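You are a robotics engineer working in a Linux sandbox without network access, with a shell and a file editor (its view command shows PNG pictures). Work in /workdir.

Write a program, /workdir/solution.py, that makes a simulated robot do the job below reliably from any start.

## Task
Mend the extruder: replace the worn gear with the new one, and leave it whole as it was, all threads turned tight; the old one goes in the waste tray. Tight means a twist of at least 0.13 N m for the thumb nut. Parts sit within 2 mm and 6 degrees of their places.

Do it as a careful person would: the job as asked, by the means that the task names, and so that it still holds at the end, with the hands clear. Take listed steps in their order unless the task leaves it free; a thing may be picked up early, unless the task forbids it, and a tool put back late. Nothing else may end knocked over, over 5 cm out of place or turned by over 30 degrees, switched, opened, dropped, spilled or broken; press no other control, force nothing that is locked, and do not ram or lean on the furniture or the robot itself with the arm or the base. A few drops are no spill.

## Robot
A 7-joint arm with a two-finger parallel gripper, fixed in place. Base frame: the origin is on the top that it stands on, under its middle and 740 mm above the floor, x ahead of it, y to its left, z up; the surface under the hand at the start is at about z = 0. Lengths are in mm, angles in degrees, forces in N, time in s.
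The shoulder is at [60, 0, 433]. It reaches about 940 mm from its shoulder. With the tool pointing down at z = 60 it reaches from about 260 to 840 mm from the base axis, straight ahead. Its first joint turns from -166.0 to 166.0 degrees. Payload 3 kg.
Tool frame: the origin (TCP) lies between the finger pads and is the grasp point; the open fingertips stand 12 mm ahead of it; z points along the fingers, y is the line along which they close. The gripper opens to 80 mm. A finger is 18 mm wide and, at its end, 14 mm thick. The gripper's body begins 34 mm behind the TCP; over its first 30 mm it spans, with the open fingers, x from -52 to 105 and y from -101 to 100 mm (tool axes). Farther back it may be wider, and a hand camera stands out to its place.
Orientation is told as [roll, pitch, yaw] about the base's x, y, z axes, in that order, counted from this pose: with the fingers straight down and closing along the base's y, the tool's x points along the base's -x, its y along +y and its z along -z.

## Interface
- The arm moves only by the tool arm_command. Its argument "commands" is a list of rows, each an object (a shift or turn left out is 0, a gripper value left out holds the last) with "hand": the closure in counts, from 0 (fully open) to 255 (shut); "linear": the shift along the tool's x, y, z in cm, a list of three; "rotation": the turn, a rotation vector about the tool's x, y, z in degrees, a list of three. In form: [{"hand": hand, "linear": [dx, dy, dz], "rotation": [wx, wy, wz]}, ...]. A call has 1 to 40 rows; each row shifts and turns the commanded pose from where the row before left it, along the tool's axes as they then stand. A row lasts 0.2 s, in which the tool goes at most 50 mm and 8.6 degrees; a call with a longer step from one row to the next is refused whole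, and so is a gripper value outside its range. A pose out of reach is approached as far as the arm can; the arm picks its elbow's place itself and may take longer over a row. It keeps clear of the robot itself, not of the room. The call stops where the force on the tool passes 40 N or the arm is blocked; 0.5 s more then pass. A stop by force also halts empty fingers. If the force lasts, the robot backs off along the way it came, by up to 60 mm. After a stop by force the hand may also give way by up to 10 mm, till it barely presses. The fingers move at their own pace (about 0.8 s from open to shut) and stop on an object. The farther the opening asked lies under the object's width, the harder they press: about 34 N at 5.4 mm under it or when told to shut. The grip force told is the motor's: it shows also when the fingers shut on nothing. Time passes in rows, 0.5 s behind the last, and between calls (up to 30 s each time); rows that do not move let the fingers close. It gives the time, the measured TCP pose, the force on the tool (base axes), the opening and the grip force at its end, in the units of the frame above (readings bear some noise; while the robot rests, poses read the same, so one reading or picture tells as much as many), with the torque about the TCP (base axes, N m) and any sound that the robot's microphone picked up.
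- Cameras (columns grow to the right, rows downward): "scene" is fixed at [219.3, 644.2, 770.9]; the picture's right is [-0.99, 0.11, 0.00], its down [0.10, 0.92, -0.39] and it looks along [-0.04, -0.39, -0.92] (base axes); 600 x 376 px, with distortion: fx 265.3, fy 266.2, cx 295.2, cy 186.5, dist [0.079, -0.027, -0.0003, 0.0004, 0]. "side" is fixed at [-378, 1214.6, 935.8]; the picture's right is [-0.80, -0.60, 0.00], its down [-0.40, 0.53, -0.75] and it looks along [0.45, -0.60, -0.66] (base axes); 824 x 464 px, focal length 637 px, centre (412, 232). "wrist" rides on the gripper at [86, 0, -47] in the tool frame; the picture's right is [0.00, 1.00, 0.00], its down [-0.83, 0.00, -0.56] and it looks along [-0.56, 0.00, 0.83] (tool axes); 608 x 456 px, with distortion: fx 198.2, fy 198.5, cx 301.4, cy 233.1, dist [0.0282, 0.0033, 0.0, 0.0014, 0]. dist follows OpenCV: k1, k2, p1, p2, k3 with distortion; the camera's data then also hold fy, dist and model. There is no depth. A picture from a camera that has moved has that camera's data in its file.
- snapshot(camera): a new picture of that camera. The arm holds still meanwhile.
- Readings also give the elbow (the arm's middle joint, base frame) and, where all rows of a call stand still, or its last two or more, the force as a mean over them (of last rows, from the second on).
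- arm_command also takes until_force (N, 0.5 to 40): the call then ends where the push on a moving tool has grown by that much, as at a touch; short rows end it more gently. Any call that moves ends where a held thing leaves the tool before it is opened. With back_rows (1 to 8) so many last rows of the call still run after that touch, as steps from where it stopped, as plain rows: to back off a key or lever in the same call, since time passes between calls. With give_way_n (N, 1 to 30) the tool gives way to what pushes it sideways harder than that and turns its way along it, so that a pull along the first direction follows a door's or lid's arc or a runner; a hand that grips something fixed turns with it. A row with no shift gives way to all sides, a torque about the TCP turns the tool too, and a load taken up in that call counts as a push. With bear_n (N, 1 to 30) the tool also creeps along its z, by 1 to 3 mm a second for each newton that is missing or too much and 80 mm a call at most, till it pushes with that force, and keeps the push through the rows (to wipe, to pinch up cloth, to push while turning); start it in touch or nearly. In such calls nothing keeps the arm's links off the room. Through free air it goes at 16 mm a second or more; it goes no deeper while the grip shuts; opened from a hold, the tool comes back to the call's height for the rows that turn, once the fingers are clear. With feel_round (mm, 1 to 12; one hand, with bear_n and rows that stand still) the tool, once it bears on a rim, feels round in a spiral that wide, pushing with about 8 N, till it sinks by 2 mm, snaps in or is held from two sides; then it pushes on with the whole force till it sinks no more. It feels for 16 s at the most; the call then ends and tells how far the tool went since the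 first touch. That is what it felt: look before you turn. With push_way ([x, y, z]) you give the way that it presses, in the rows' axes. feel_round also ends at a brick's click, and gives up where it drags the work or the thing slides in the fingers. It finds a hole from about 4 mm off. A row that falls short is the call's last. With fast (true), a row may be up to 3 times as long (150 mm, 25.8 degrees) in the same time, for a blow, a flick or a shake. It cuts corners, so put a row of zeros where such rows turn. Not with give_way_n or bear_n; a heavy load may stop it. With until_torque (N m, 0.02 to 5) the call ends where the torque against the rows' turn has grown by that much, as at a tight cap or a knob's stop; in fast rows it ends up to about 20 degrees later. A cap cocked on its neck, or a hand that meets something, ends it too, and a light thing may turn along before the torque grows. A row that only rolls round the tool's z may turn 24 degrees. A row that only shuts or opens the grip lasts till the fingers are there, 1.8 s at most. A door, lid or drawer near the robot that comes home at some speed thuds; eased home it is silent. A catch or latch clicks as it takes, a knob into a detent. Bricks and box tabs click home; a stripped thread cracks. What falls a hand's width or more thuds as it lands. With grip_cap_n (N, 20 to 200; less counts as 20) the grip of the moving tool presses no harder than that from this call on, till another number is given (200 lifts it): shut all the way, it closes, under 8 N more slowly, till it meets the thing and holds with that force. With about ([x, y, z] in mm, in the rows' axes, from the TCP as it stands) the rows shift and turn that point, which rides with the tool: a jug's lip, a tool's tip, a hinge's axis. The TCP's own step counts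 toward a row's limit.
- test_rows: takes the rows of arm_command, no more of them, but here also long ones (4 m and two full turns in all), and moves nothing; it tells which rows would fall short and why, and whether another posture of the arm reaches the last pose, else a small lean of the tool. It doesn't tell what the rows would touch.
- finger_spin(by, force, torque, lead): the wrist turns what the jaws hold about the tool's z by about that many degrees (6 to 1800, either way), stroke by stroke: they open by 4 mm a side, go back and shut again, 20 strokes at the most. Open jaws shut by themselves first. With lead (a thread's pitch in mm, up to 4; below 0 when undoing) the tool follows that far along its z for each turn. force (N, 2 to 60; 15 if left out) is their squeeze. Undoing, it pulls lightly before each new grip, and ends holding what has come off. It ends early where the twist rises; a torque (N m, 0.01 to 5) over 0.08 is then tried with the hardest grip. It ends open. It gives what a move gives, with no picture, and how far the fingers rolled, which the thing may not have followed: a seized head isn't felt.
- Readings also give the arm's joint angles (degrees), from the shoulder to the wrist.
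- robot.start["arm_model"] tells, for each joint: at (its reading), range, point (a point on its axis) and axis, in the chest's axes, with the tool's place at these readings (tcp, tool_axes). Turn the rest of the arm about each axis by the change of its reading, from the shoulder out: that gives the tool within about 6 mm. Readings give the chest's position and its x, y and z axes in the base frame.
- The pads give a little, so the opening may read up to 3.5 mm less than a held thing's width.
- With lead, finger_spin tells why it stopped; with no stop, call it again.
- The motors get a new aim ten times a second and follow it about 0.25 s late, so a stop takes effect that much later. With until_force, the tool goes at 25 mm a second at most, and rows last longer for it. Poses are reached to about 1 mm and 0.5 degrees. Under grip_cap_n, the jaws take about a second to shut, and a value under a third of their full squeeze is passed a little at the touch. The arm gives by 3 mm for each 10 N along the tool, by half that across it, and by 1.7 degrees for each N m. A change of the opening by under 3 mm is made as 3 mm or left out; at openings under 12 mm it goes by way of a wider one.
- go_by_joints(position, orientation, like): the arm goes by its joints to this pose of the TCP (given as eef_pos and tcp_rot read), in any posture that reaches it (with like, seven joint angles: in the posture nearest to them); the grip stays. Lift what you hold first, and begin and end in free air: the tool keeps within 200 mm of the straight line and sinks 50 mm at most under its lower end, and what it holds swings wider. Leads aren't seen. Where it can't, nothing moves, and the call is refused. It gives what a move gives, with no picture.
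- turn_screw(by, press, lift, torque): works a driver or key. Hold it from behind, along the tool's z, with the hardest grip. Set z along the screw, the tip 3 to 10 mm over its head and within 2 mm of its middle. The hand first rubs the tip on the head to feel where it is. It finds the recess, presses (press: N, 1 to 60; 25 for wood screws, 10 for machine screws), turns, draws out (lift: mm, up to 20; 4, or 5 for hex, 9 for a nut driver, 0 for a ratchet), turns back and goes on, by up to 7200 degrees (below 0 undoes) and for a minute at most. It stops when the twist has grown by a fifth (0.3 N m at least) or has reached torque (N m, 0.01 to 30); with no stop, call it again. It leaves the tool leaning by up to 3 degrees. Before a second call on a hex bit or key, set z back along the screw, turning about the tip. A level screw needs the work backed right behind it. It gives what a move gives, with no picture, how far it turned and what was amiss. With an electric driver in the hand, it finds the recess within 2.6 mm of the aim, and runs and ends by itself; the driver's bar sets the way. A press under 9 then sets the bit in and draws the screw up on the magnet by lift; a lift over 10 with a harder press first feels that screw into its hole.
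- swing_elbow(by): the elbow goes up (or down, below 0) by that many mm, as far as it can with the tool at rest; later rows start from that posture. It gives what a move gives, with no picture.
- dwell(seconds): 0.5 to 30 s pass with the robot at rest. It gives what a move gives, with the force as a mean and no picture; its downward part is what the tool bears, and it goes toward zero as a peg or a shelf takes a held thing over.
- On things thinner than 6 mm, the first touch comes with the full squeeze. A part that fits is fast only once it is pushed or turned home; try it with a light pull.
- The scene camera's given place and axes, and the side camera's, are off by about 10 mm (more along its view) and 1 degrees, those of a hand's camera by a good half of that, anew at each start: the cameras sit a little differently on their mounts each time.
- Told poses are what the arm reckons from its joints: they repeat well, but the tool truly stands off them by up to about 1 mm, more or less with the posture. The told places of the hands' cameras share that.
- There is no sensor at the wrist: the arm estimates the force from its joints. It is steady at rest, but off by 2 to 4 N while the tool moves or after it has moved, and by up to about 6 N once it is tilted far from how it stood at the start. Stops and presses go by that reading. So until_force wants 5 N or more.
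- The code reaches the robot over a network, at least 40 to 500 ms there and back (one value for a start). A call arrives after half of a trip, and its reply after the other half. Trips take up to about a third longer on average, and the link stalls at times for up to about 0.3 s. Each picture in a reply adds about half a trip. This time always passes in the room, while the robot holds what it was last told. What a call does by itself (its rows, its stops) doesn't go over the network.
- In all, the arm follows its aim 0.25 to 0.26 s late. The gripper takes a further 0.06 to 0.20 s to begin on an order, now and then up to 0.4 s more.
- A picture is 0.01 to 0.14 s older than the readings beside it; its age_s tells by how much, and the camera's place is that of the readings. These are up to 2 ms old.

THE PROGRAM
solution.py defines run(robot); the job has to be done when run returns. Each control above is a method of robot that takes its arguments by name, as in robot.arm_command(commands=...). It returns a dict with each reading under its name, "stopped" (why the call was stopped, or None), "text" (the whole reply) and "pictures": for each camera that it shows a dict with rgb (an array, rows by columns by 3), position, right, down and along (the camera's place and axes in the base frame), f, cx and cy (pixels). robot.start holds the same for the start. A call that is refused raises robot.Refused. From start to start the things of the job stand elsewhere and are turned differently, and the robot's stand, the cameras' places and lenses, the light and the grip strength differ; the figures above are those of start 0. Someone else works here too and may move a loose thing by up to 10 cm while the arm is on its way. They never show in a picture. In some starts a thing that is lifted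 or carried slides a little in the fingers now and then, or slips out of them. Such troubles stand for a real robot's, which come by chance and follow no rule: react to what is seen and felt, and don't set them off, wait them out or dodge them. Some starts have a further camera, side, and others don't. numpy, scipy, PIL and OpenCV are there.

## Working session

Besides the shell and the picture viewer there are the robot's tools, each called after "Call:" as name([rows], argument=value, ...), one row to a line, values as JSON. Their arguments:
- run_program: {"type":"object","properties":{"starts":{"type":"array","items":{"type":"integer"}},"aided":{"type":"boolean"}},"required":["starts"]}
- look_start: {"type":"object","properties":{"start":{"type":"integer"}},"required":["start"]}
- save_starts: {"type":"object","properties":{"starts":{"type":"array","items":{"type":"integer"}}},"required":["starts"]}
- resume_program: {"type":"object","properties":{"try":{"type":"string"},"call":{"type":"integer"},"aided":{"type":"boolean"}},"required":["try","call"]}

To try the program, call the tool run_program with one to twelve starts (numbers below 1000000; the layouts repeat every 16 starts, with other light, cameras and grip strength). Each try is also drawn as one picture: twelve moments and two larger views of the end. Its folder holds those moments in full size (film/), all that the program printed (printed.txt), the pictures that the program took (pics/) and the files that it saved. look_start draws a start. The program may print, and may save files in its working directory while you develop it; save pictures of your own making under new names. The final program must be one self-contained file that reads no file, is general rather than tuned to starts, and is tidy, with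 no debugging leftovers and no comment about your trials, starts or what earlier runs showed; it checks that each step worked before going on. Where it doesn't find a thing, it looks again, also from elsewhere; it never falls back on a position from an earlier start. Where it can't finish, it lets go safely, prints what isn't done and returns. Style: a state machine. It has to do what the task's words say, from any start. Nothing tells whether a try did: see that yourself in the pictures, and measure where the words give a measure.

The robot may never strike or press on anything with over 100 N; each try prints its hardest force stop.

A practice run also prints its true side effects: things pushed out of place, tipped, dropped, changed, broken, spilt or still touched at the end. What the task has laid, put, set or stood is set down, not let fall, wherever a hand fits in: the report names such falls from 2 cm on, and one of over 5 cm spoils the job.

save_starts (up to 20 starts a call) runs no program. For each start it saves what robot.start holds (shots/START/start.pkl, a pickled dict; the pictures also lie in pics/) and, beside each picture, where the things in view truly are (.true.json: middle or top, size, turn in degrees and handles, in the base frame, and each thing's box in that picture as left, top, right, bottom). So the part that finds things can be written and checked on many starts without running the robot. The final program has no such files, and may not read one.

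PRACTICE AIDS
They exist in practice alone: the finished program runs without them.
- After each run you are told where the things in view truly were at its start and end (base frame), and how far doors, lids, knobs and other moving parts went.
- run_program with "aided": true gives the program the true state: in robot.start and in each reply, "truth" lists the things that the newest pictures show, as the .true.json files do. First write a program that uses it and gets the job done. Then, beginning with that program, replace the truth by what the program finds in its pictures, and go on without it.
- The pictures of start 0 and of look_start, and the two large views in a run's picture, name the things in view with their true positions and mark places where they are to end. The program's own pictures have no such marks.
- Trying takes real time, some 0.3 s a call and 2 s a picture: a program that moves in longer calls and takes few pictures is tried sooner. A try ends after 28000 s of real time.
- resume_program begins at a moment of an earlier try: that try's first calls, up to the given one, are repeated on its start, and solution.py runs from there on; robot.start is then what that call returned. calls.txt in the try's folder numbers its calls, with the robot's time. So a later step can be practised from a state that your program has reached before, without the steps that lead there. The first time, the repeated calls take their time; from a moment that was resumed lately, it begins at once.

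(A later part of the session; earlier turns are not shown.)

```bash
cd /workdir; cat src/10_geometry.py src/20_shapes.py src/25_parts.py
```

```text
import copy
import itertools
import math
from collections import Counter
from dataclasses import dataclass
from enum import Enum, auto

import cv2
import numpy as np
from scipy.optimize import least_squares
from scipy.spatial.transform import Rotation


# ---------------------------------------------------------------- poses (4 x 4, mm, degrees)

DOWN = np.diag([-1.0, 1.0, -1.0, 1.0])


def shift(x=0.0, y=0.0, z=0.0):
    pose = np.eye(4)
    pose[:3, 3] = x, y, z
    return pose


def turn(x=0.0, y=0.0, z=0.0):
    pose = np.eye(4)
    pose[:3, :3] = Rotation.from_rotvec([x, y, z], degrees=True).as_matrix()
    return pose


def twist(six):
    return shift(*six[:3]) @ turn(*six[3:])


def inverse(pose):
    return np.linalg.inv(pose)


def apply(pose, points):
    return np.asarray(points, float) @ pose[:3, :3].T + pose[:3, 3]


def place(pose):
    return pose[:3, 3].copy()


def heading(pose):
    """The turn about the vertical, read from the y axis so that it suits tool and part alike."""
    return math.degrees(math.atan2(-pose[0, 1], pose[1, 1]))


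def tilt(pose):
    return math.degrees(math.acos(np.clip(pose[2, 2], -1, 1)))


def rotation_vector(pose):
    return Rotation.from_matrix(pose[:3, :3]).as_rotvec(degrees=True)


def apart(a, b):
    """The level distance between two poses."""
    return length((place(a) - place(b))[:2])


def wrap(angle, period=360.0):
    return (angle + period / 2) % period - period / 2


def azimuth(vector):
    return math.degrees(math.atan2(vector[1], vector[0]))


def upright(point, yaw=0.0):
    return shift(*point) @ turn(z=yaw)


def level(pose):
    """The same place and heading, standing straight on the table."""
    return upright((*place(pose)[:2], 0), heading(pose))


def pointing_down(point, yaw):
    return upright(point, yaw) @ DOWN


def length(vector):
    return float(np.linalg.norm(vector))


def ramp(value, low, high):
    return np.clip((value - low) / (high - low), 0, 1)


# ---------------------------------------------------------------- shapes

def ring(radius, z, x=0.0, y=0.0, count=36):
    angles = np.linspace(0, 2 * math.pi, count, endpoint=False)
    return np.column_stack([x + radius * np.cos(angles), y + radius * np.sin(angles), np.full(count, z)])


def drum(radius, foot, top, x=0.0, y=0.0):
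    return np.vstack([ring(radius, foot, x, y), ring(radius, top, x, y)])


def slab(half_x, half_y, foot, top, corner=0.5):
    rounding = drum(corner, foot, top)
    rounding[:, :2] += np.sign(rounding[:, :2] + 1e-9) * [half_x - corner, half_y - corner]
    return rounding


def box(xs, ys, zs):
    return np.array([[x, y, z] for x in xs for y in ys for z in zs], float)


class Outline:
    """The silhouette of a convex solid of one colour; without a colour it only hides things."""

    def __init__(self, corners, colour=None):
        self.corners, self.colour = corners, colour

    def moved(self, pose):
        return Outline(apply(pose, self.corners), self.colour)


class Rim:
    """A round mark or hole on a face, seen only from the side that the face is on."""

    def __init__(self, corners, colour, facing=(0, 0, 1)):
        self.corners, self.colour, self.facing = corners, colour, np.array(facing, float)

    def moved(self, pose):
        return Rim(apply(pose, self.corners), self.colour, pose[:3, :3] @ self.facing)

    def faces(self, eye):
        way = eye - self.corners.mean(axis=0)
        return self.facing @ way > 0.25 * length(way)


class Marks:
    """Points at which a picture has to show one colour."""

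    def __init__(self, corners, colour):
        self.corners, self.colour = np.array(corners, float), colour

    def moved(self, pose):
        return Marks(apply(pose, self.corners), self.colour)


class Block:
    """A solid box, given by its spans in the frame of a pose."""

    def __init__(self, xs, ys, zs, pose=np.eye(4)):
        spans = np.array([xs, ys, zs], float)
        self.pose, self.half = pose @ shift(*spans.mean(axis=1)), np.ptp(spans, axis=1) / 2

    def moved(self, pose):
        block = copy.copy(self)
        block.pose = pose @ self.pose
        return block

    @property
    def top(self):
        return self.pose[2, 3] + np.abs(self.pose[2, :3]) @ self.half

    @property
    def foot(self):
        return 2 * self.pose[2, 3] - self.top

    def bears(self, pose, overhang=5.0):
        """Whether a pose lies over the block."""
        return (np.abs(apply(inverse(self.pose), place(pose)))[:2] <= self.half[:2] + overhang).all()


def separation(blocks, others):
    """The least gap between two sets of blocks, by their separating axes; below 0 if they overlap."""
    relative = inverse(np.array([block.pose for block in blocks]))[:, None] @ np.array([block.pose for block in others])
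    turns, offsets = relative[..., :3, :3], relative[..., None, :3, 3]
    edges = turns.swapaxes(-1, -2)
    crossed = np.cross(np.eye(3)[:, None], edges[:, :, None]).reshape(len(blocks), len(others), 9, 3)
    axes = np.concatenate([np.broadcast_to(np.eye(3), edges.shape), edges, crossed], axis=2)
    spans = (np.abs(axes) * np.array([block.half for block in blocks])[:, None, None]
             + np.abs(axes @ turns) * np.array([block.half for block in others])[:, None]).sum(axis=3)
    gaps = (np.abs((axes * offsets).sum(axis=3)) - spans - 1e-3) / np.maximum(np.linalg.norm(axes, axis=3), 1e-9)
    return float(gaps.max(axis=2).min())


def moved(shapes, pose):
    return [shape.moved(pose) for shape in shapes]


def finger_shapes(opening):
    """What the hand hides from its own camera, in the tool frame."""
    inner = opening / 2
    shapes = []
    for side in (-1, 1):
        tip = box((-10, 10), (side * (inner + 0.5), side * (inner + 15)), (-10, 12.5))
        root = box((-13, 13), (side * (inner + 8), side * (inner + 36)), (-45, -40))
        shapes += [Outline(tip), Outline(np.vstack([tip[tip[:, 2] < 0] + [0, side * 3, 0], root]))]
    return shapes + [Outline(box((-20, 24), (-100, 100), (-70, -43)))]


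# ---------------------------------------------------------------- the things of the job

@dataclass(frozen=True)
class Waist:
    """A place at which a part can be gripped: its width, and from what height to what height it runs."""
    width: float
    foot: float
    top: float


@dataclass(frozen=True)
class Kind:
    """A sort of loose part. Its frame lies in the middle of its foot."""
    name: str
    size: tuple
    shapes: list          # what is fitted to pictures; the last one is its main outline
    cues: list            # the patches that it shows as: colour, height, length and width
    waists: list          # the first is for fitting it, the last for turning it over
    entry: float          # over its seat, where it meets its pin or stud
    play: tuple           # how it can shift and turn between the fingers
    double: np.ndarray    # the turn after which its outline looks much the same
    tells: list           # the marks by which that turn shows
    period: float = 0.0   # the least turn after which it fits again; 0 for round parts
    toothed: bool = False

    @property
    def middle(self):
        return shift(z=self.size[2] / 2)

    @property
    def grip_height(self):
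        """Of the TCP over its foot, in the grip for fitting it."""
        return self.waists[0].foot + TIP_ROOM + TIP

    def solid(self, colour=None, teeth=25.5):
        """Its rough silhouette."""
        if self.toothed:
            return [Outline(drum(teeth, 0, 11.2), colour), Outline(drum(12.9, 11.2, 21.7), colour)]
        return [Outline(self.shapes[-1].corners, colour)]

    def lowest(self, pose):
        return min(apply(pose, shape.corners)[:, 2].min() for shape in self.solid())

    def block(self, pose):
        x, y, z = self.size
        return Block((-x / 2, x / 2), (-y / 2, y / 2), (0, z), pose)

    def core(self, pose):
        """A block that lies well within it."""
        x, y = (np.array(self.size[:2]) - self.size[1]) / 2 + 0.33 * self.waists[0].width
        return Block((-x, x), (-y, y), (2.5, self.size[2] - 2.5), pose)


def turned_over(height):
    return shift(z=height) @ turn(x=180)


def gear_kind(name, colour, root, tip):
    tooth = np.vstack([box((20.9,), (-root, root), (0, 11.2)), box((tip,), (-0.3, 0.3), (0, 11.2))])
    shapes = [Outline(apply(turn(z=angle), tooth), colour) for angle in range(0, 360, 15)]
    shapes += [Outline(drum(12.9, 11.2, 21.7), colour), Outline(drum(21.2, 0, 11.2), colour)]
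    return Kind(name, (51, 51, 22), shapes, [(colour, 11, 51, 51)], [Waist(25.0, 10.9, 21.7), Waist(2 * tip - 1.5, 0, 15)],
                entry=28.5, play=(0, 0, 3, 0, 0, 6), double=turned_over(11.2), tells=[Rim(ring(4.0, 0), "dim", BELOW)],
                period=15.0, toothed=True)


TIP = 12.0              # from the TCP to the fingertips
TIP_ROOM = 1.8          # left between the fingertips and what is under them
BELOW = (0, 0, -1)

KNOB = Kind("feed knob", (26, 26, 17), [Outline(np.vstack([drum(12.65, 0.3, 14.8), ring(10.65, 16.7)]), "yellow")],
            [("yellow", 8, 26, 26)], [Waist(25.0, 0, 14.8)], entry=10.5, play=(0.2, 0.2, 3, 0, 0, 0),
            double=turned_over(16.5), tells=[Rim(ring(2.7, 0), "dim", BELOW)])
NUT_COLLAR = Rim(ring(6.8, 0), "brass", BELOW)
NUT = Kind("thumb nut", (22, 22, 14), [Rim(ring(4.75, 14), "brass"), NUT_COLLAR, Outline(drum(10.7, 1.0, 13.6), "soot")],
           [("black", 7, 22, 22), ("brass", 12, 11, 5)], [Waist(21.2, 0, 13.6)], entry=11.5, play=(0.2, 0.2, 3, 0, 0, 0),
           double=turned_over(14.6), tells=[NUT_COLLAR])
COVER_HOLES = [Rim(ring(radius, 9, x), "not teal") for x, radius in ((66, 3.5), (16, 3.3), (-18, 4.2), (-66, 3.5))]
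COVER = Kind("gear cover", (156, 36, 9), COVER_HOLES + [Outline(slab(78.1, 18.1, 0, 9, corner=8.8), "teal")],
             [("teal", 5, 156, 36)], [Waist(35.0, 0, 9)], entry=20.5, play=(3, 0.5, 3, 0.5, 2, 0.5),
             double=turn(z=180), tells=COVER_HOLES, period=360.0)
WORN_GEAR = gear_kind("worn gear", "beige", root=0.8, tip=24.0)
NEW_GEAR = gear_kind("new gear", "orange", root=1.3, tip=25.3)

# The extruder's frame lies on the table under the cover's middle, with x toward the knob.
KNOB_SEAT = shift(16, 0, 96)
NUT_SEATS = [shift(66, 0, 95.5), shift(-66, 0, 95.5)]
COVER_SEAT = shift(0, 0, 86.5)
GEAR_SEAT = shift(-18, 0, 64) @ turn(z=7.5)

STUDS = [Outline(drum(radius, foot, 106.4, x), "not teal") for x, radius, foot in ((66, 3, 86.5), (-66, 3, 86.5), (16, 2.5, 77))]
POSTS = [Outline(drum(7.7, 62, 86.3, x), "teal") for x in (66, -66)]
PINION = Outline(drum(12.5, 62, 77, x=16))
HOT_END = Outline(np.vstack([apply(shift(-23, 0, 53) @ turn(x=90), drum(10.5, 20, 64)), [[-23, -71, 53]]]))
BEAM = Outline(slab(77.7, 21.5, 47.5, 60.3, corner=2), "teal")
PLATE = Outline(slab(109.7, 59.8, 1.7, 7.1, corner=1), "shade")
BODY_MARKS = [Marks(box((-72, -50, 36, 50, 72), (-14, 14), (60,)), "teal"),
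              Marks(box((-102, -60, 60, 102), (-53, 53), (7,)), "grey"),
              Marks(np.vstack([box((-120, 120), (-50, 0, 50), (0,)), box((-95, 95), (-72, 72), (0,))]), "pale")]
TOP_MARKS = [Marks(box((-76, -48, -34, -4, 38, 48, 76), (-12, 12), (95,)), "teal"),
             Marks(ring(6, 110, x=16, count=6), "yellow"),
             Marks(ring(8, 106, x=66, count=8), "black"), Marks(ring(8, 106, x=-66, count=8), "black")]
PLATE_BLOCK = Block((-110, 110), (-60, 60), (0, 7.8))
BEAM_BLOCK = Block((-78, 78), (-22, 22), (47, 60.5))
COVER_BLOCK = Block((-78, 78), (-18, 18), (86.5, 95.5))
BODY_BLOCKS = [PLATE_BLOCK, BEAM_BLOCK, Block((-5, 37), (-21, 21), (0, 47)), Block((-71, -43), (-21, 21), (0, 47)),
               Block((-33, -13), (-53, -22), (43, 63)), Block((-32, -14), (-70, -53), (47, 59.5)),
               Block((58, 74), (-8, 8), (60, 86.5)), Block((-74, -58), (-8, 8), (60, 86.5)), Block((4, 28), (-12, 12), (60, 77))]
BODY_BLOCKS += [Block((x - 3, x + 3), (-3, 3), (60, top)) for x, top in ((66, 107), (-66, 107), (16, 107), (-18, 93))]

TRAY = [Outline(np.vstack([slab(57.7, 47.6, 0.5, 1, corner=5), slab(59.2, 49.4, 23.2, 24.2, corner=5)]), "red")]
TRAY_FLOOR = Block((-55, 55), (-45, 45), (0, 4))
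TRAY_BLOCKS = ([TRAY_FLOOR] + [Block(xs, (-50, 50), (0, 25)) for xs in ((-60, -55), (55, 60))]
               + [Block((-60, 60), ys, (0, 25)) for ys in ((-50, -45), (45, 50))])

# The leaflet's frame lies in the middle of its lower edge; its board leans back toward y.
BOARD = turn(x=63)
LEAFLET = moved([Outline(box((-212, 212), (0, 302), (0,)))], BOARD)
LEAFLET_ICONS = moved([Marks([[-115, 131, 0], [-151, 76, 0], [135, 73, 0]], "yellow")], BOARD)
LEAFLET_MARKS = LEAFLET_ICONS + moved([
    Marks([[-64, 203, 0], [-50, 212, 0], [-37, 203, 0], [-16, 260, 0]], "orange"),
    Marks(box((95, 155), (66, 80), (0,)), "teal"),
    Marks(box((63, 150, 187), (42, 104), (0,)), "black"),
    Marks([[-80, 65, 0], [5, 35, 0], [30, 56, 0], [-130, 172, 0], [-182, 190, 0]], "dark"),
    Marks([[47, 100, 0], [47, 35, 0], [150, 27, 0], [80, 27, 0], [202, 70, 0], [-120, 100, 0], [-60, 30, 0]], "pale"),
], BOARD)
LEAFLET_BLOCK = Block((-212, 212), (0, 302), (-140, 0), BOARD)

TABLE_TOP = Block((-2000, 2000), (-2000, 2000), (-50, 0))
ROBOT_STAND = Block((-215, 150), (-135, 218), (0, 100))
SHOULDER = np.array([60.0, 0.0, 433.0])
```

```bash
cd /workdir; cat src/30_vision.py src/35_finding.py
```

```text
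# ---------------------------------------------------------------- pictures

def balance(rgb):
    """Scales a picture so that the table and the paper come out as 1."""
    pixels = rgb[::4, ::4].reshape(-1, 3).astype(np.float32)
    grey = pixels[np.ptp(pixels, axis=1) < 0.3 * pixels.max(axis=1) + 1]
    if len(grey) < 100:
        grey = pixels
    light = grey.sum(axis=1)
    white = np.median(grey[light >= np.percentile(light, 35)], axis=0)
    return rgb.astype(np.float32) / np.maximum(white, 1)


def colour_share(rgb, name):
    """How surely, from 0 to 1, balanced pixels have the named colour."""
    if name.startswith("not "):
        return 1 - colour_share(rgb, name[4:])
    r, g, b = (rgb[..., k] + 0.03 for k in range(3))
    if name == "teal":
        return ramp(g / r, 1.15, 1.6) * ramp(b / g, 1.3, 1.15) * ramp(g, 0.1, 0.18)
    if name == "yellow":
        return ramp(b / g, 0.75, 0.45) * ramp(g / r, 0.6, 0.72) * ramp(r, 0.15, 0.3)
    if name == "brass":
        return ramp(b / r, 0.72, 0.45) * ramp(g / r, 0.35, 0.5) * ramp(r, 0.1, 0.22)
    if name == "orange":
        return ramp(g / r, 0.76, 0.62) * ramp((g - b) / r, 0.04, 0.12) * ramp(r, 0.12, 0.25)
    if name == "red":
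        return ramp(g / r, 0.6, 0.35) * ramp((g - b) / r, 0.14, 0.07) * ramp(r, 0.15, 0.3)
    if name == "beige":
        glare = 0.06 * ramp(r, 0.95, 1.15)
        return ramp(b / r - glare, 0.91, 0.84) * ramp(b / r, 0.48, 0.6) * ramp(g / r, 0.76, 0.85) * ramp(r, 0.12, 0.25)
    top = np.maximum(np.maximum(r, g), b)
    plain = ramp(np.minimum(np.minimum(r, g), b) / top, 0.45, 0.7)
    if name == "black":
        return ramp(top, 0.55, 0.33) * plain
    if name == "dim":
        return -np.log(top) / 1.2
    if name == "soot":
        return -np.log(top) / 1.2 * plain
    if name == "shade":
        return ramp(np.log(top), 0.1, -1.5)
    if name == "dark":
        return ramp(top, 0.75, 0.35)
    if name == "grey":
        return ramp(top, 1.0, 0.5) * plain
    if name == "pale":
        return ramp(top, 0.55, 0.75) * ramp(np.minimum(np.minimum(r, g), b) / top, 0.7, 0.85)
    raise KeyError(name)


def sample(image, uv):
    uv = np.asarray(uv, np.float32)
    flat = uv.reshape(-1, 2)
    padded = np.pad(flat, ((0, -len(flat) % 512), (0, 0))).reshape(-1, 512, 2)
    values = cv2.remap(image, padded, None, cv2.INTER_LINEAR, borderMode=cv2.BORDER_REPLICATE)
    return values.reshape((-1,) + image.shape[2:])[:len(flat)].reshape(uv.shape[:-1] + image.shape[2:])


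def told_camera(picture):
    pose = shift(*picture["position"])
    pose[:3, :3] = Rotation.from_matrix(np.column_stack([picture[k] for k in ("right", "down", "along")])).as_matrix()
    return pose


class View:
    """One picture with its camera's pose; a hand picture also knows the tool's pose and opening."""

    def __init__(self, picture, pose, tool=None, opening=80.0):
        self.rgb = balance(np.asarray(picture["rgb"])[..., :3])
        self.size = np.array(self.rgb.shape[1::-1])
        self.focal = np.array([picture["f"], picture.get("fy", picture["f"])], float)
        self.middle = np.array([picture["cx"], picture["cy"]], float) - 0.5
        self.dist = np.array(picture.get("dist", np.zeros(5)), float)
        self.pose, self.tool, self.opening = pose, tool, opening
        self.maps = {}

    def colour(self, name):
        if name not in self.maps:
            self.maps[name] = colour_share(cv2.GaussianBlur(self.rgb, (0, 0), 0.7), name).astype(np.float32)
        return self.maps[name]

    def flatten(self, points, camera=None):
        """Undistorted image coordinates (in focal lengths) and depths of points in the base frame."""
        local = apply(inverse(self.pose if camera is None else camera), points)
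        return local[..., :2] / np.maximum(local[..., 2:], 1.0), local[..., 2]

    def project(self, points, camera=None):
        flat = np.clip(self.flatten(points, camera)[0], -2.5, 2.5)
        x, y = flat[..., 0], flat[..., 1]
        k1, k2, p1, p2, k3 = self.dist
        r2 = x * x + y * y
        gain = np.maximum(1 + r2 * (k1 + r2 * (k2 + r2 * k3)), 0.8)
        bent = np.stack([x * gain + 2 * p1 * x * y + p2 * (r2 + 2 * x * x),
                         y * gain + p1 * (r2 + 2 * y * y) + 2 * p2 * x * y], axis=-1)
        return bent * self.focal + self.middle

    def on_level(self, uv, z):
        """Where the rays through these pixels meet the height z."""
        bent = (np.asarray(uv, float).reshape(-1, 1, 2) - self.middle) / self.focal
        flat = cv2.undistortPoints(bent, np.eye(3), self.dist).reshape(-1, 2)
        rays = np.column_stack([flat, np.ones(len(flat))]) @ self.pose[:3, :3].T
        eye = place(self.pose)
        return eye + rays * ((z - eye[2]) / np.minimum(rays[:, 2], -0.05))[:, None]

    def hand(self):
        return [] if self.tool is None else moved(finger_shapes(self.opening), self.tool)

    def behind(self, points, shapes, margin=0.0):
        """Which points lie within the silhouette of any of the shapes, widened by margin pixels."""
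        flat = self.flatten(points)[0]
        hidden = np.zeros(flat.shape[:-1], bool)
        for shape in shapes:
            corners, depth = self.flatten(shape.corners)
            if depth.max() < 5:
                continue
            hull = corners[convex_order(corners)]
            normals = outward_normals(hull)
            hidden |= (flat @ normals.T - (hull * normals).sum(axis=1)).max(axis=-1) < margin / self.focal[0]
        return hidden

    def shows(self, points, hiders=(), margin=2.0):
        uv = self.project(points)
        inside = ((uv > 3) & (uv < self.size - 4)).all(axis=-1) & (self.flatten(points)[1] > 15)
        return inside & ~self.behind(points, self.hand() + list(hiders), margin)

    def share(self, points, colour):
        return sample(self.colour(colour), self.project(points))

    def blobs(self, colour, smallest=6, hiders=()):
        """The pixels of each patch of a colour, leaving out what the hiders cover."""
        hidden = cv2.dilate(silhouette(self, self.hand() + list(hiders), np.eye(4), (0, 0), self.size, fine=1), np.ones((3, 3)))
        count, labels, stats, _ = cv2.connectedComponentsWithStats(((self.colour(colour) > 0.5) & (hidden == 0)).astype(np.uint8))
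        return [np.argwhere(labels == k)[:, ::-1].astype(float)
                for k in range(1, count) if stats[k, cv2.CC_STAT_AREA] >= smallest]


def convex_order(flat):
    return cv2.convexHull(flat.astype(np.float32), returnPoints=False).ravel()


def outward_normals(hull):
    sides = np.roll(hull, -1, axis=0) - hull
    normals = np.column_stack([sides[:, 1], -sides[:, 0]])
    return normals / np.maximum(np.linalg.norm(normals, axis=1, keepdims=True), 1e-12)


# ---------------------------------------------------------------- fitting shapes to edges

def contour(view, shape, pose, spacing=3.0):
    """Evenly spaced points (own frame) along a shape's outline, and their outward normals in the picture."""
    flat, depth = view.flatten(apply(pose, shape.corners))
    if depth.min() < 15 or (isinstance(shape, Rim) and not shape.moved(pose).faces(place(view.pose))):
        return np.zeros((0, 3)), np.zeros((0, 2))
    order = convex_order(flat)
    loop = np.append(order, order[0])
    run = np.append(0, np.cumsum(np.linalg.norm(np.diff(flat[loop], axis=0), axis=1))) * view.focal[0]
    stops = np.linspace(0, run[-1], int(np.clip(run[-1] / spacing, 16, 300)), endpoint=False)
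    points = np.column_stack([np.interp(stops, run, shape.corners[loop, k]) for k in range(3)])
    uv = view.project(apply(pose, points))
    along = np.roll(uv, -1, axis=0) - np.roll(uv, 1, axis=0)
    normals = np.column_stack([along[:, 1], -along[:, 0]])
    return points, normals / np.maximum(np.linalg.norm(normals, axis=1, keepdims=True), 1e-9)


def find_edges(view, uv, normals, colour, reach):
    """For each pixel, how far along its normal the colour ends, and whether it clearly does."""
    step, side = 0.5, 4
    offsets = np.arange(-reach - side * step, reach + side * step + 0.01, step)
    track = uv[:, None] + offsets[:, None] * normals[:, None]
    share, rgb = sample(view.colour(colour), track), sample(view.rgb, track)
    fall = share[:, :-2 * side] - share[:, 2 * side:]
    slope = np.linalg.norm(rgb[:, side + 2:2 - side] - rgb[:, side - 2:-2 - side], axis=2)
    best = np.argmax(fall * slope * (1 - 0.3 * np.abs(offsets[side:-side]) / reach), axis=1)
    rows = np.arange(len(uv))
    window = rgb[rows[:, None], best[:, None] + np.arange(2 * side + 1)]
    jump = window[:, 0] - window[:, -1]
    mix = ((window - window[:, -1:]) * jump[:, None]).sum(axis=2) / np.maximum((jump ** 2).sum(axis=1), 1e-6)[:, None]
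    distance = offsets[best] + step * (np.clip(mix, 0, 1).sum(axis=1) - 0.5)
    plain_step = np.linalg.norm(jump, axis=1) > np.minimum(0.12, 0.3 * window.max(axis=(1, 2)))
    return distance, (fall[rows, best] > 0.25) & plain_step


def match(view, shapes, pose, reach, hiders=()):
    """Pairs outline points with edges in the picture. Shapes listed first hide those after them.

    Returns the points (own frame), their normals, the edges' pixels and how many points were in sight.
    """
    hiders = list(hiders)
    found, in_sight = [(np.zeros((0, 3)), np.zeros((0, 2)), np.zeros((0, 2)))], 0
    for shape in shapes:
        if shape.colour:
            points, normals = contour(view, shape, pose)
            seen = view.shows(apply(pose, points), hiders)
            if seen.any():
                points, normals = points[seen], normals[seen]
                uv = view.project(apply(pose, points))
                distance, clear = find_edges(view, uv, normals, shape.colour, reach)
                found.append((points[clear], normals[clear], (uv + distance[:, None] * normals)[clear]))
                in_sight += len(points)
        if isinstance(shape, Outline):
            hiders.append(shape.moved(pose))
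    return (*(np.vstack(column) for column in zip(*found)), in_sight)


def edge_gaps(view, matches, pose, camera=None):
    points, normals, edges, _ = matches
    return ((view.project(apply(pose, points), camera) - edges) * normals).sum(axis=1)


def soften(gaps, scale):
    """Residuals whose squares make a Cauchy loss."""
    return np.sign(gaps) * scale * np.sqrt(np.log1p((gaps / scale) ** 2))


def fit(views, shapes, guess, slack, reaches=(8, 4, 2), hiders=()):
    """Moves a guessed pose till the shapes lie on the pictures' edges.

    slack: the expected error along and about each of the part's own axes; 0 holds that one still.
    Returns the pose and the share of the outline in sight that lies on an edge.
    """
    slack = np.array(slack, float)
    free = np.zeros(6)
    for reach in reaches:
        matches = [match(view, shapes, guess @ twist(free * slack), reach, hiders) for view in views]

        def residuals(values):
            pose = guess @ twist(values * slack)
            gaps = [edge_gaps(view, pairs, pose) for view, pairs in zip(views, matches)]
            return np.append(soften(np.concatenate(gaps), reach / 4), values)

        free = least_squares(residuals, free, max_nfev=15).x
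    pose = guess @ twist(free * slack)
    return pose, agreement(views, shapes, pose, hiders)


def tally(views, shapes, pose, hiders=()):
    """How many outline points lie on an edge, and how many are in sight."""
    hits = total = 0
    for view in views:
        matches = match(view, shapes, pose, 2, hiders)
        hits += int((np.abs(edge_gaps(view, matches, pose)) < 1.2).sum())
        total += matches[3]
    return hits, total


def agreement(views, shapes, pose, hiders=()):
    hits, total = tally(views, shapes, pose, hiders)
    return hits / max(total, 20)


def calibrate(views, shapes, sightings, mount):
    """Finds the hand camera's pose in the tool frame, together with the pose of a thing on the table.

    sightings: where each picture on its own shows that thing. The views are put right as well.
    """
    slack = np.array([8, 8, 30, 1, 1, 1, 30, 30, 8], float)
    guess = upright((*place(sightings[0])[:2], 0), heading(sightings[0]))

    def unpack(values):
        values = values * slack
        return mount @ twist(values[:6]), guess @ upright((*values[6:8], 0), values[8])

    def residuals(values):
        camera, pose = unpack(values)
        gaps = [edge_gaps(view, pairs, pose, view.tool @ camera) for view, pairs in zip(views, matches)]
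        return np.append(soften(np.concatenate(gaps), tolerance), 3 * values)

    free = np.zeros(9)
    for reach, tolerance in ((3, 30), (6, 2), (3, 0.8), (2, 0.8)):
        matches = [match(view, shapes, pose, reach) for view, pose in zip(views, sightings)]
        free = least_squares(residuals, free, max_nfev=15).x
        camera, pose = unpack(free)
        sightings = [pose] * len(views)
        for view in views:
            view.pose = view.tool @ camera
    return unpack(free)


# ---------------------------------------------------------------- fitting toothed wheels to patches

def silhouette(view, shapes, pose, corner, size, fine=3):
    """How much of each pixel of a window the shapes cover."""
    canvas = np.zeros((size[1] * fine, size[0] * fine), np.uint8)
    uv = view.project(apply(pose, np.vstack([np.zeros((0, 3))] + [shape.corners for shape in shapes])))
    grid = np.round(((uv - corner + 0.5) * fine - 0.5) * 16).astype(np.int32)
    for points in np.split(grid, np.cumsum([len(shape.corners) for shape in shapes], dtype=int))[:-1]:
        cv2.fillConvexPoly(canvas, cv2.convexHull(points), 255, shift=4)
    return cv2.resize(canvas, tuple(size), interpolation=cv2.INTER_AREA).astype(np.float32) / 255


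class Patch:
    """The window of a picture in which some shapes of one colour are expected."""

    def __init__(self, view, shapes, guess, hiders):
        uv = view.project(apply(guess, np.vstack([shape.corners for shape in shapes])))
        self.view, self.shapes = view, shapes
        self.corner = np.clip(uv.min(axis=0) - 16, 0, view.size - 8).astype(int)
        self.size = np.clip(uv.max(axis=0) + 16, self.corner + 8, view.size).astype(int) - self.corner
        covered = silhouette(view, view.hand() + list(hiders), np.eye(4), self.corner, self.size)
        self.clear = cv2.dilate(covered, np.ones((5, 5))) < 0.1
        (left, top), (right, bottom) = self.corner, self.corner + self.size
        self.seen = view.colour(shapes[-1].colour)[top:bottom, left:right] * self.clear

    def drawn(self, pose):
        return cv2.GaussianBlur(silhouette(self.view, self.shapes, pose, self.corner, self.size), (0, 0), 0.9) * self.clear


def fit_patch(views, shapes, guess, slack, blurs=(3, 1.5, 0.7), hiders=()):
    """Like fit, for outlines too jagged to follow. Returns the pose and how well the patches are covered."""
    slack = np.array(slack, float)
    patches = [Patch(view, shapes, guess, hiders) for view in views]

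    def misfit(values, blur):
        pose = guess @ twist(values * slack)
        return np.concatenate([cv2.GaussianBlur(patch.drawn(pose) - patch.seen, (0, 0), blur).ravel() for patch in patches]
                              + [0.3 * values])

    free = np.zeros(6)
    nudges = np.diag(np.array([0.3, 0.3, 0.3, 0.8, 0.8, 0.8]) / np.maximum(slack, 1e-9))[slack > 0]
    for blur in blurs:
        for _ in range(4):
            slopes = np.column_stack([misfit(free + nudge, blur) - misfit(free - nudge, blur) for nudge in nudges]) / 2
            free = free - np.linalg.lstsq(slopes, misfit(free, blur), rcond=None)[0] @ nudges
    pose = guess @ twist(free * slack)
    both = np.hstack([np.stack([patch.drawn(pose).ravel(), patch.seen.ravel()]) for patch in patches])
    return pose, float(both.min(axis=0).sum() / max(both.max(axis=0).sum(), 50))


# ---------------------------------------------------------------- finding things in one picture

FAINT_FIT = 0.35
GOOD_FIT = 0.45
SURE_FIT = 0.6


def best_of(results):
    return max(results, key=lambda result: result[1], default=(np.eye(4), 0.0))


def likeness(view, marks, places):
    """For each row (x, y, yaw) of places, how well the picture shows all groups of marks there."""
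    angles = np.radians(places[:, 2:])
    logs = []
    for group in marks:
        x, y, z = group.corners.T
        points = np.stack(np.broadcast_arrays(places[:, :1] + x * np.cos(angles) - y * np.sin(angles),
                                              places[:, 1:2] + x * np.sin(angles) + y * np.cos(angles), z), axis=-1)
        shares = np.where(view.shows(points), view.share(points, group.colour), 0.3)
        logs.append(np.log(0.03 + shares.mean(axis=1)))
    return np.exp(np.mean(logs, axis=0))


def search(view, marks, anchors, yaws, step):
    """Lays each anchor on each patch of its colour at each yaw, and climbs from the best of these."""
    seeds = []
    for group in anchors:
        for pixels in sorted(view.blobs(group.colour), key=len)[-20:]:
            for anchor in group.corners:
                middle = view.on_level(pixels.mean(axis=0), anchor[2])[0]
                seeds += [[*(middle - apply(turn(z=yaw), anchor))[:2], yaw] for yaw in yaws]
    if not seeds:
        return np.eye(4), 0.0
    places = np.array(seeds)
    neighbours = np.array(list(itertools.product((0, -1, 1), repeat=3))) * [step, step, 4]
    for scale in (1, 1, 0.5, 0.5, 0.25):
        best = places[np.argsort(-likeness(view, marks, places))[:16]]
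        places = np.unique((best[:, None] + neighbours * scale).reshape(-1, 3).round(2), axis=0)
    scores = likeness(view, marks, places)
    plateau = (scores > scores.max() - 0.01) & (np.abs(places - places[scores.argmax()]) < 12).all(axis=1)
    x, y, yaw = places[plateau].mean(axis=0)
    return upright((x, y, 0), yaw), float(scores.max())


def find_whole_extruder(view):
    anchors = [Marks([[16, 0, 108]], "yellow"), Marks([[0, 0, 85]], "teal")]
    return search(view, BODY_MARKS + TOP_MARKS, anchors, range(0, 360, 10), 8)


def find_leaflet(view):
    return search(view, LEAFLET_MARKS, LEAFLET_ICONS, range(0, 360, 5), 6)


def footprints(view, colour, height, hiders=()):
    """For each patch of a colour: the pose, length and width that it has if it lies at this height."""
    for pixels in view.blobs(colour, 8, hiders):
        points = view.on_level(pixels, height)[:, :2].astype(np.float32)
        middle, (along, across), yaw = cv2.minAreaRect(points)
        yield upright((*middle, 0), yaw if along >= across else yaw + 90), max(along, across), min(along, across)


def find_tray(view, hiders):
    return best_of(fit([view], TRAY, pose @ turn(z=yaw), (20, 20, 0, 0, 0, 10), (12, 6, 3, 2), hiders)
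                   for pose, along, across in footprints(view, "red", 15) if 60 < along < 200 and across > 40
                   for yaw in (0, 90))


def fit_part(view, kind, guess, slack, hiders=()):
    """The pose of a part near a guess, and a score from 0 to 1 that is over GOOD_FIT if it is there."""
    if not kind.toothed:
        return fit([view], kind.shapes, guess, slack, hiders=hiders)
    yaws = (0, -5, 5) if slack[5] > 3 else (0,)
    pose, cover = best_of(fit_patch([view], kind.shapes, guess @ turn(z=yaw), slack, hiders=hiders) for yaw in yaws)
    return pose, float(ramp(cover, 0.6, 1.0))


def sightings(view, kind, floor, hiders):
    """The poses at which a part that stands on a floor would explain a patch in the picture."""
    for colour, height, long, wide in kind.cues:
        for pose, along, across in footprints(view, colour, floor.top + height, hiders):
            if 0.4 * long < along < 1.2 * long + 2 * kind.size[2] and across > 0.25 * wide and floor.bears(pose, 15):
                hidden = (long - along) / 2
                for slide in (-hidden, hidden) if hidden > 10 and kind is COVER else (0,):
                    yield shift(z=floor.top) @ pose @ shift(slide)


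def find_standing(view, kind, hiders):
    """The poses and scores of all that looks like such a part standing on the table."""
    found = [fit_part(view, kind, guess, (8, 8, 0, 0, 0, 8 if kind.period else 0), hiders)
             for guess in sightings(view, kind, TABLE_TOP, hiders)]
    return [(pose, score) for pose, score in found if score >= GOOD_FIT]


# ---------------------------------------------------------------- finding how a fallen part lies

def attitudes(kind):
    """The ways in which a part can come to rest, as poses over the place where it would stand."""
    if kind is COVER:
        turns = [turn(), turn(x=90)] + [turn(y=pitch) @ turn(x=roll) for pitch, roll in ((-24, 0), (24, 0), (0, -45), (0, 45))]
    else:
        turns = [turn(), turn(x=180)] + [turn(z=yaw) @ turn(x=90) for yaw in range(0, 360, 45)]
    poses = [turned @ inverse(kind.middle) for turned in turns]
    return [shift(z=-kind.lowest(pose)) @ pose for pose in poses]


def fit_fallen(views, kind, standing, hiders):
    """The poses and scores of a part about a place, in each attitude: flat on that floor, and leaning on something."""
    for attitude, flat in itertools.product(attitudes(kind), (True, False)):
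        slack = (8, 8, 0, 0, 0, 15) if flat else (8, 8, 8, 20, 20, 15)
        if kind.toothed:
            shapes = moved(kind.solid(kind.shapes[-1].colour, teeth=kind.waists[-1].width / 2 - 1), attitude)
            pose, cover = fit_patch(views, shapes, standing, slack, (4, 1.5), hiders)
            score = float(ramp(cover, 0.5, 0.95))
        else:
            reaches = (12, 6, 3, 2) if kind is COVER else (7, 4, 2)
            pose, score = fit(views, moved(kind.shapes, attitude), standing, slack, reaches, hiders)
        yield pose @ attitude, score if flat else score - 0.08


def right_way_round(views, kind, pose, hiders):
    """Of a pose and its double, the one at which the pictures bear out the part's marks."""
    def support(pose):
        hits, total = tally(views, kind.tells, fit(views, kind.tells, pose, (1.5, 1.5, 0, 0, 0, 0), (4, 2), hiders)[0], hiders)
        return hits - 0.45 * total

    return max((pose, pose @ kind.double), key=support)
```

```bash
cd /workdir; cat src/40_arm.py src/50_room.py src/55_planning.py
```

```text
# ---------------------------------------------------------------- the arm

class Setback(Exception):
    """A step did not work out."""


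WRIST_MIDDLE = -45.0     # the last joint turns 164 degrees to either side of this reading
WRIST_PLAY = 145.0
ARM_LENGTH = 716.0       # from the shoulder to the wrist
GRIPPER = [Block((-26, 26), (-101, 101), (-55, -34)), Block((-32, 32), (-101, 101), (-145, -50)),
           Block((-52, -26), (-18, 18), (-145, -36)), Block((-48, 48), (-48, 48), (-260, -100)),
           Block((26, 68), (-16, 16), (-145, -60)), Block((68, 106), (-16, 16), (-145, -34))]
WRIST = Block((-58, 58), (-130, 130), (-58, 58))


def wrist_frame(tool):
    """The tool's frame, moved to the arm's wrist and turned so that x points from the flange to it."""
    toward_shoulder = tool[:3, :3].T @ ((SHOULDER - place(tool)) * [1, 1, 0])
    return tool @ turn(z=azimuth(toward_shoulder)) @ shift(88, 0, -207)


def suits_arm(tool):
    """Whether a pose is roughly within the arm's length and the range of its last joint."""
    last_joint = azimuth(place(tool) - SHOULDER) - heading(tool)
    return abs(wrap(last_joint - WRIST_MIDDLE)) < WRIST_PLAY and length(place(wrist_frame(tool)) - SHOULDER) < ARM_LENGTH


def body_blocks(tool):
    """The gripper without its fingers, the camera and the wrist, with the tool at a pose."""
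    return moved(GRIPPER, tool) + [WRIST.moved(wrist_frame(tool))]


def finger_blocks(tool, opening):
    return [Block((-10.5, 10.5), (side * opening / 2, side * (opening / 2 + thick)), zs, tool)
            for side in (-1, 1) for thick, zs in ((16, (-10, TIP)), (28, (-34, -10)))]


def hand_blocks(tool, opening=80.0):
    return body_blocks(tool) + finger_blocks(tool, opening)


def tip_depth(up):
    """How far the fingertips stand out from the TCP, against a direction given in the tool's axes."""
    return TIP * abs(up[2]) + 9 * abs(up[0])


def closure(opening):
    return int(round(255 * (1 - np.clip(opening, 0, 80) / 80)))


def rest(count):
    return [{"linear": [0, 0, 0]} for _ in range(count)]


class Arm:
    """Moves the tool from its measured pose to given poses, and looks through the hand camera."""

    def __init__(self, robot):
        self.robot, self.reply = robot, robot.start
        self.mount = self.told_mount = inverse(self.tool) @ told_camera(robot.start["pictures"]["wrist"])

    @property
    def tool(self):
        pose = shift(*self.reply["eef_pos"])
        pose[:3, :3] = Rotation.from_euler("xyz", self.reply["tcp_rot"], degrees=True).as_matrix()
        return pose @ DOWN

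    @property
    def opening(self):
        return float(self.reply["grip_width"])

    def holds(self, part):
        return abs(self.opening - part.waist.width) < 3.5 and self.reply["finger_force"] > 5

    def call(self, control, **arguments):
        """Returns why the call was stopped, or None."""
        self.reply = getattr(self.robot, control)(**{key: value for key, value in arguments.items() if value is not None})
        return self.reply["stopped"]

    def look(self, camera="wrist"):
        picture = self.robot.snapshot(camera=camera)["pictures"][camera]
        if camera != "wrist":
            return View(picture, told_camera(picture))
        return View(picture, self.tool @ self.mount, self.tool, self.opening)

    def path(self, start, goal, step, turn_step):
        """Poses along the straight line between two poses, turning the way that the last joint has room for."""
        joint = self.reply["joint angles"][6] + wrap(azimuth(place(goal) - SHOULDER) - azimuth(place(start) - SHOULDER))
        swing = wrap(heading(goal) - heading(start))
        swing = min((swing - 360, swing, swing + 360), key=lambda angle: abs(joint - angle - WRIST_MIDDLE))
        lean = rotation_vector(inverse(turn(z=swing) @ start) @ goal)
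        way = place(goal) - place(start)
        count = math.ceil(max(length(way) / step, (abs(swing) + length(lean)) / turn_step, 1))
        return [upright(place(start) + way * t, swing * t) @ shift(*-place(start)) @ start @ turn(*lean * t)
                for t in np.linspace(0, 1, count + 1)]

    def rows(self, goal, step, turn_step=8.0):
        poses = self.path(self.tool, goal, step, turn_step)
        steps = [inverse(before) @ after for before, after in zip(poses, poses[1:])]
        return [{"linear": (place(pose) / 10).tolist(), "rotation": rotation_vector(pose).tolist()} for pose in steps]

    def run_rows(self, rows, **options):
        for first in range(0, len(rows), 40):
            stopped = self.call("arm_command", commands=rows[first:first + 40], **options)
            if stopped:
                return stopped
        return None

    def go(self, goal, step=30.0, opening=None, **options):
        """Goes to a pose and comes to rest there. Returns why it stopped short, or None."""
        rows = self.rows(goal, step) + rest(3)
        if opening is not None:
            rows[0]["hand"] = closure(opening)
        return self.run_rows(rows, **options)

    def set_fingers(self, opening):
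        self.run_rows([{"hand": closure(opening)}] + rest(2))

    def reaches(self, goal):
        return not self.robot.test_rows(commands=self.rows(goal, 400, 60)).get("would fall short")


# ---------------------------------------------------------------- what is known of the workplace

class Where(Enum):
    SEAT = auto()       # home in the extruder
    LOOSE = auto()      # on its pin or stud, but not home
    HAND = auto()
    PARKED = auto()     # standing on the free table
    FALLEN = auto()     # anywhere else, at a known pose
    LOST = auto()
    TRAY = auto()


class Part:
    def __init__(self, kind, seat, where):
        self.kind, self.seat, self.where = kind, seat, where
        self.pose = np.eye(4)      # in the base frame, where it was last known off the extruder
        self.grip = np.eye(4)      # in the tool frame, while it is held
        self.waist = kind.waists[0]
        self.rise = 0.0            # over its seat, while it is mounted
        self.regrip = False        # it is held too badly to be fitted

    @property
    def mounted(self):
        return self.where in (Where.SEAT, Where.LOOSE)

    @property
    def lying(self):
        return self.where in (Where.PARKED, Where.FALLEN)

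    def mounted_shapes(self):
        """What it adds to the extruder's looks; only a seated smooth part has a sure outline."""
        if self.where is Where.SEAT and not self.kind.toothed:
            return moved(self.kind.shapes[-1:], self.seat)
        lift = self.kind.entry if self.where is Where.LOOSE else 0
        return moved([Outline(np.vstack([shape.corners, shape.corners + [0, 0, lift]])) for shape in self.kind.solid()], self.seat)


class Room:
    def __init__(self):
        self.extruder = self.leaflet = self.tray = None
        self.knob = Part(KNOB, KNOB_SEAT, Where.SEAT)
        self.nuts = [Part(NUT, seat, Where.SEAT) for seat in NUT_SEATS]
        self.cover = Part(COVER, COVER_SEAT, Where.SEAT)
        self.worn = Part(WORN_GEAR, GEAR_SEAT, Where.SEAT)
        self.new = Part(NEW_GEAR, GEAR_SEAT, Where.LOST)
        self.parts = [self.knob, *self.nuts, self.cover, self.worn, self.new]

    @property
    def held(self):
        return next((part for part in self.parts if part.where is Where.HAND), None)

    def pose_of(self, part):
        return self.extruder @ shift(z=part.rise) @ part.seat if part.mounted else part.pose

    def extruder_shapes(self, without=None):
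        """The extruder as it is now, in its own frame, from the top down."""
        def shapes_of(parts):
            return [shape for part in parts if part.mounted and part is not without for shape in part.mounted_shapes()]

        bare = [] if self.cover.mounted else STUDS + POSTS
        return shapes_of(self.parts[:4]) + bare + shapes_of(self.parts[4:]) + [PINION, HOT_END, BEAM, PLATE]

    def held_shapes(self, view):
        return moved(self.held.kind.solid(), view.tool @ self.held.grip) if self.held and view.tool is not None else []

    def hiders(self, view, over=0.0, without=None):
        """What may stand before things at a height, or is printed to look like them."""
        shapes = moved(self.extruder_shapes(without)[:-1], self.extruder)
        shapes += [shape for part in self.parts if part.lying and part is not without for shape in moved(part.kind.solid(), part.pose)]
        taller = [shape for shape in shapes if shape.corners[:, 2].max() > over + 1]
        return self.held_shapes(view) + taller + ([] if self.leaflet is None else moved(LEAFLET, self.leaflet))

    def floors(self):
        """The blocks on whose tops a part can come to lie."""
        on_extruder = moved([PLATE_BLOCK, COVER_BLOCK if self.cover.mounted else BEAM_BLOCK], self.extruder)
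        return [TABLE_TOP] + on_extruder + ([] if self.tray is None else [TRAY_FLOOR.moved(self.tray)])

    def obstacles(self, without=None):
        """All that stands on the table."""
        blocks = [ROBOT_STAND] + [part.kind.block(self.pose_of(part)) for part in self.parts
                                  if (part.mounted or part.lying) and part is not without and self.extruder is not None]
        for pose, own in ((self.extruder, BODY_BLOCKS), (self.leaflet, [LEAFLET_BLOCK]), (self.tray, TRAY_BLOCKS)):
            blocks += [] if pose is None else moved(own, pose)
        return blocks

    def clearance(self, blocks, without=None):
        return separation(blocks, self.obstacles(without) + [TABLE_TOP])

    def find_fallen(self, part, views, wanted):
        """The pose and score of what looks most like a part, at places for which wanted(pose) holds."""
        kind, found = part.kind, []
        for floor in self.floors() if views else ():
            hiders, places = self.hiders(views[0], floor.top, without=part), []
            for standing in itertools.chain(*(sightings(view, kind, floor, hiders) for view in views)):
                if wanted(standing) and all(apart(standing, other) > 10 for other in places):
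                    places.append(standing)
                    found += [((pose, hiders), score) for pose, score in fit_fallen(views, kind, standing, hiders) if score > FAINT_FIT]
        for (pose, hiders), score in sorted(found, key=lambda result: -result[1]):
            pose = right_way_round(views, kind, pose, hiders)
            if self.clearance([kind.core(pose)], without=part) > 0:
                return pose, score
        return np.eye(4), 0.0
# ---------------------------------------------------------------- planning the hand's poses

MOST_LEAN = 64.0
FINGER_ROOM = 22.0      # how much wider than a part the fingers open round it
NARROW_ROOM = 9.0       # the same where there is little room


def turns_round(yaw):
    """Headings all round, the nearest to a yaw first."""
    return yaw + np.array(sorted(range(-180, 180, 15), key=abs))


def grasps(part, usual_yaw):
    """The ways to take a lying part across its waist: how awkward each is, and the tool's pose."""
    kind, waist = part.kind, part.waist
    spins, slides = ((0, 180), (0, -30, 30, -60, 60)) if kind is COVER else (range(0, 360, 15), (0,))
    starts = [(slide, part.pose @ shift(slide, 0, (waist.foot + waist.top) / 2) @ turn(z=spin) @ DOWN)
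              for spin in spins for slide in slides]
    for pitch, roll in itertools.product(range(-180, 180, 3), (0, -14, 14)):
        # A wheel that is to be stood on its teeth is held nearer to the rim that will be on top.
        aside = math.copysign(8, -pitch) if kind.toothed and abs(pitch) > 115 else 0
        pitched = shift(-aside) @ turn(y=pitch) @ turn(x=roll)
        unturned = abs(pitch - np.clip(pitch, -26, 60))
        for slide, start in starts:
            centred = start @ pitched
            if centred[2, 2] > -math.cos(math.radians(MOST_LEAN)):
                continue
            up = centred[2, :3] * [1, 0, 1] / length(centred[2, ::2][:2])
            half = (waist.top - waist.foot) / 2 * abs(part.pose[:3, 2] @ centred[:3, :3] @ up)
            effort = (unturned + 20 * (pitch != 0) + abs(pitch) / 10 + 2 * abs(roll) + abs(slide) / 3
                      + abs(wrap(heading(centred) - usual_yaw)) / 30)
            for shallow, tips in ((0, min(TIP_ROOM - half, half - 7)), (15, half - 4.5)):
                yield effort + shallow, centred @ shift(*up * (tips + tip_depth(up)))


def grasp_poses(room, part):
    """Poses of the tool, with openings, at which the hand has room to take a lying part and draw it out; the best first."""
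    kind, obstacles = part.kind, room.obstacles(without=part)
    usual_yaw = heading(part.pose if kind in (KNOB, COVER) else room.extruder) + 180
    hemmed_in = min(separation([kind.block(part.pose)], obstacles), 0) - 1
    ranked = []
    for effort, tool in grasps(part, usual_yaw):
        ranked += [(effort + extra, margin, tool) for extra, margin in ((0, 12), (10, 6), (25, 2.5))]
    for _, margin, tool in sorted(ranked, key=lambda entry: entry[0]):
        body = body_blocks(tool)
        if not suits_arm(tool) or min(block.foot for block in body) < 2.5 or separation(body, obstacles) < margin:
            continue
        drawn_out = [kind.block(shift(*-way * tool[:3, 2]) @ part.pose) for way in (15, 30, 45)]
        for opening in part.waist.width + np.array([FINGER_ROOM, NARROW_ROOM]):
            if room.clearance(finger_blocks(tool, opening), without=part) > 0.3 and separation(drawn_out, obstacles) > hemmed_in:
                yield tool, opening
                break


def stance(part):
    """The tool's pose, over a place on a floor, for setting the held part down as nearly upright as the hand allows."""
    kind, axis = part.kind, part.grip[:3, 2]
    pitch = math.degrees(math.atan2(axis[0], -axis[2]))
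    for short in range(int(abs(pitch)) + 1):
        tool = inverse(part.grip) @ turn(y=-math.copysign(short, pitch))
        pose = tool @ part.grip
        tool = shift(*-place(pose @ kind.middle)[:2], -kind.lowest(pose)) @ tool
        lift = max(0.3 - min(block.foot for block in finger_blocks(tool, part.waist.width)), 0)
        may_topple_back = kind.toothed and 65 < short < 90
        if tilt(tool @ DOWN) <= MOST_LEAN and not may_topple_back and min(block.foot for block in moved(GRIPPER, tool)) + lift > 2:
            break
    return shift(z=lift) @ tool


def parking_places(room, part):
    """Poses on the free table in front of the extruder at which the held part can be set down; the best first."""
    kind, held, obstacles = part.kind, stance(part), room.obstacles()
    yaws = (0, 180) if kind is COVER else turns_round(0 if kind is KNOB else 180 - heading(held))
    spots = sorted(itertools.product(range(-260, 261, 20), (-195, -230, -270)), key=lambda spot: abs(spot[0]) - 5 * spot[1])
    for margin, (x, y) in itertools.product((45, 25), spots):
        if separation([kind.block(level(room.extruder) @ shift(x, y))], obstacles) < margin:
            continue
        for yaw in yaws:
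            pose = level(room.extruder) @ upright((x, y, 0), yaw)
            hand = hand_blocks(pose @ held, part.waist.width + FINGER_ROOM)
            if suits_arm(pose @ held) and min(block.foot for block in hand) > 0 and separation(hand, obstacles) > 13:
                yield pose


def tray_poses(room, part):
    """Poses of the tool for setting the worn gear in the tray, leaning outward if that is far away; the best first."""
    outward = azimuth(place(room.tray) - SHOULDER)
    inward = np.clip(apply(turn(z=outward - heading(room.tray)), (-30, 0, 0))[:2], (-22, -12), (22, 12))
    for lean, pull in ((0, 0), (0, 0.7), (10, 1), (16, 1), (22, 1), (30, 1)):
        foot = apply(room.tray, (*inward * pull, TRAY_FLOOR.top + 25 * math.sin(math.radians(lean))))
        leaning = turn(z=outward) @ turn(y=-lean) @ turn(z=-outward)
        for yaw in turns_round(heading(room.extruder) + 180 - heading(inverse(part.grip))):
            tool = shift(*foot) @ leaning @ turn(z=yaw) @ inverse(part.grip)
            if (suits_arm(shift(*apply(turn(z=outward), (8, 0, -5))) @ tool) and room.clearance(body_blocks(tool)) > 12
                    and room.clearance(finger_blocks(tool, part.waist.width + NARROW_ROOM)) > 1):
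                yield tool


def seated_pose(room, part):
    """The tool's pose, in the extruder's frame, at which the held part sits in its place."""
    poses = [part.seat @ turn(z=spin) @ inverse(part.grip) for spin in np.arange(0, 360, part.kind.period or 15)]
    if part.kind is KNOB and suits_arm(room.extruder @ poses[0]):
        return poses[0]
    return min(poses, key=lambda pose: abs(wrap(heading(pose) - 180)))


def viewpoints(room, point):
    """Poses of the tool from which the hand camera sees a point from all sides."""
    outward = (point - SHOULDER) * [1, 1, 0]
    point = point + outward * (np.clip(length(outward), 280, 740) / length(outward) - 1)
    for yaw in azimuth(outward) - WRIST_MIDDLE + np.array([-135, -45, 45, 135]):
        tools = (pointing_down(point + [0, 0, height], yaw) for height in range(80, 300, 20))
        yield from itertools.islice((tool for tool in tools if room.clearance(hand_blocks(tool)) > 20), 1)
```

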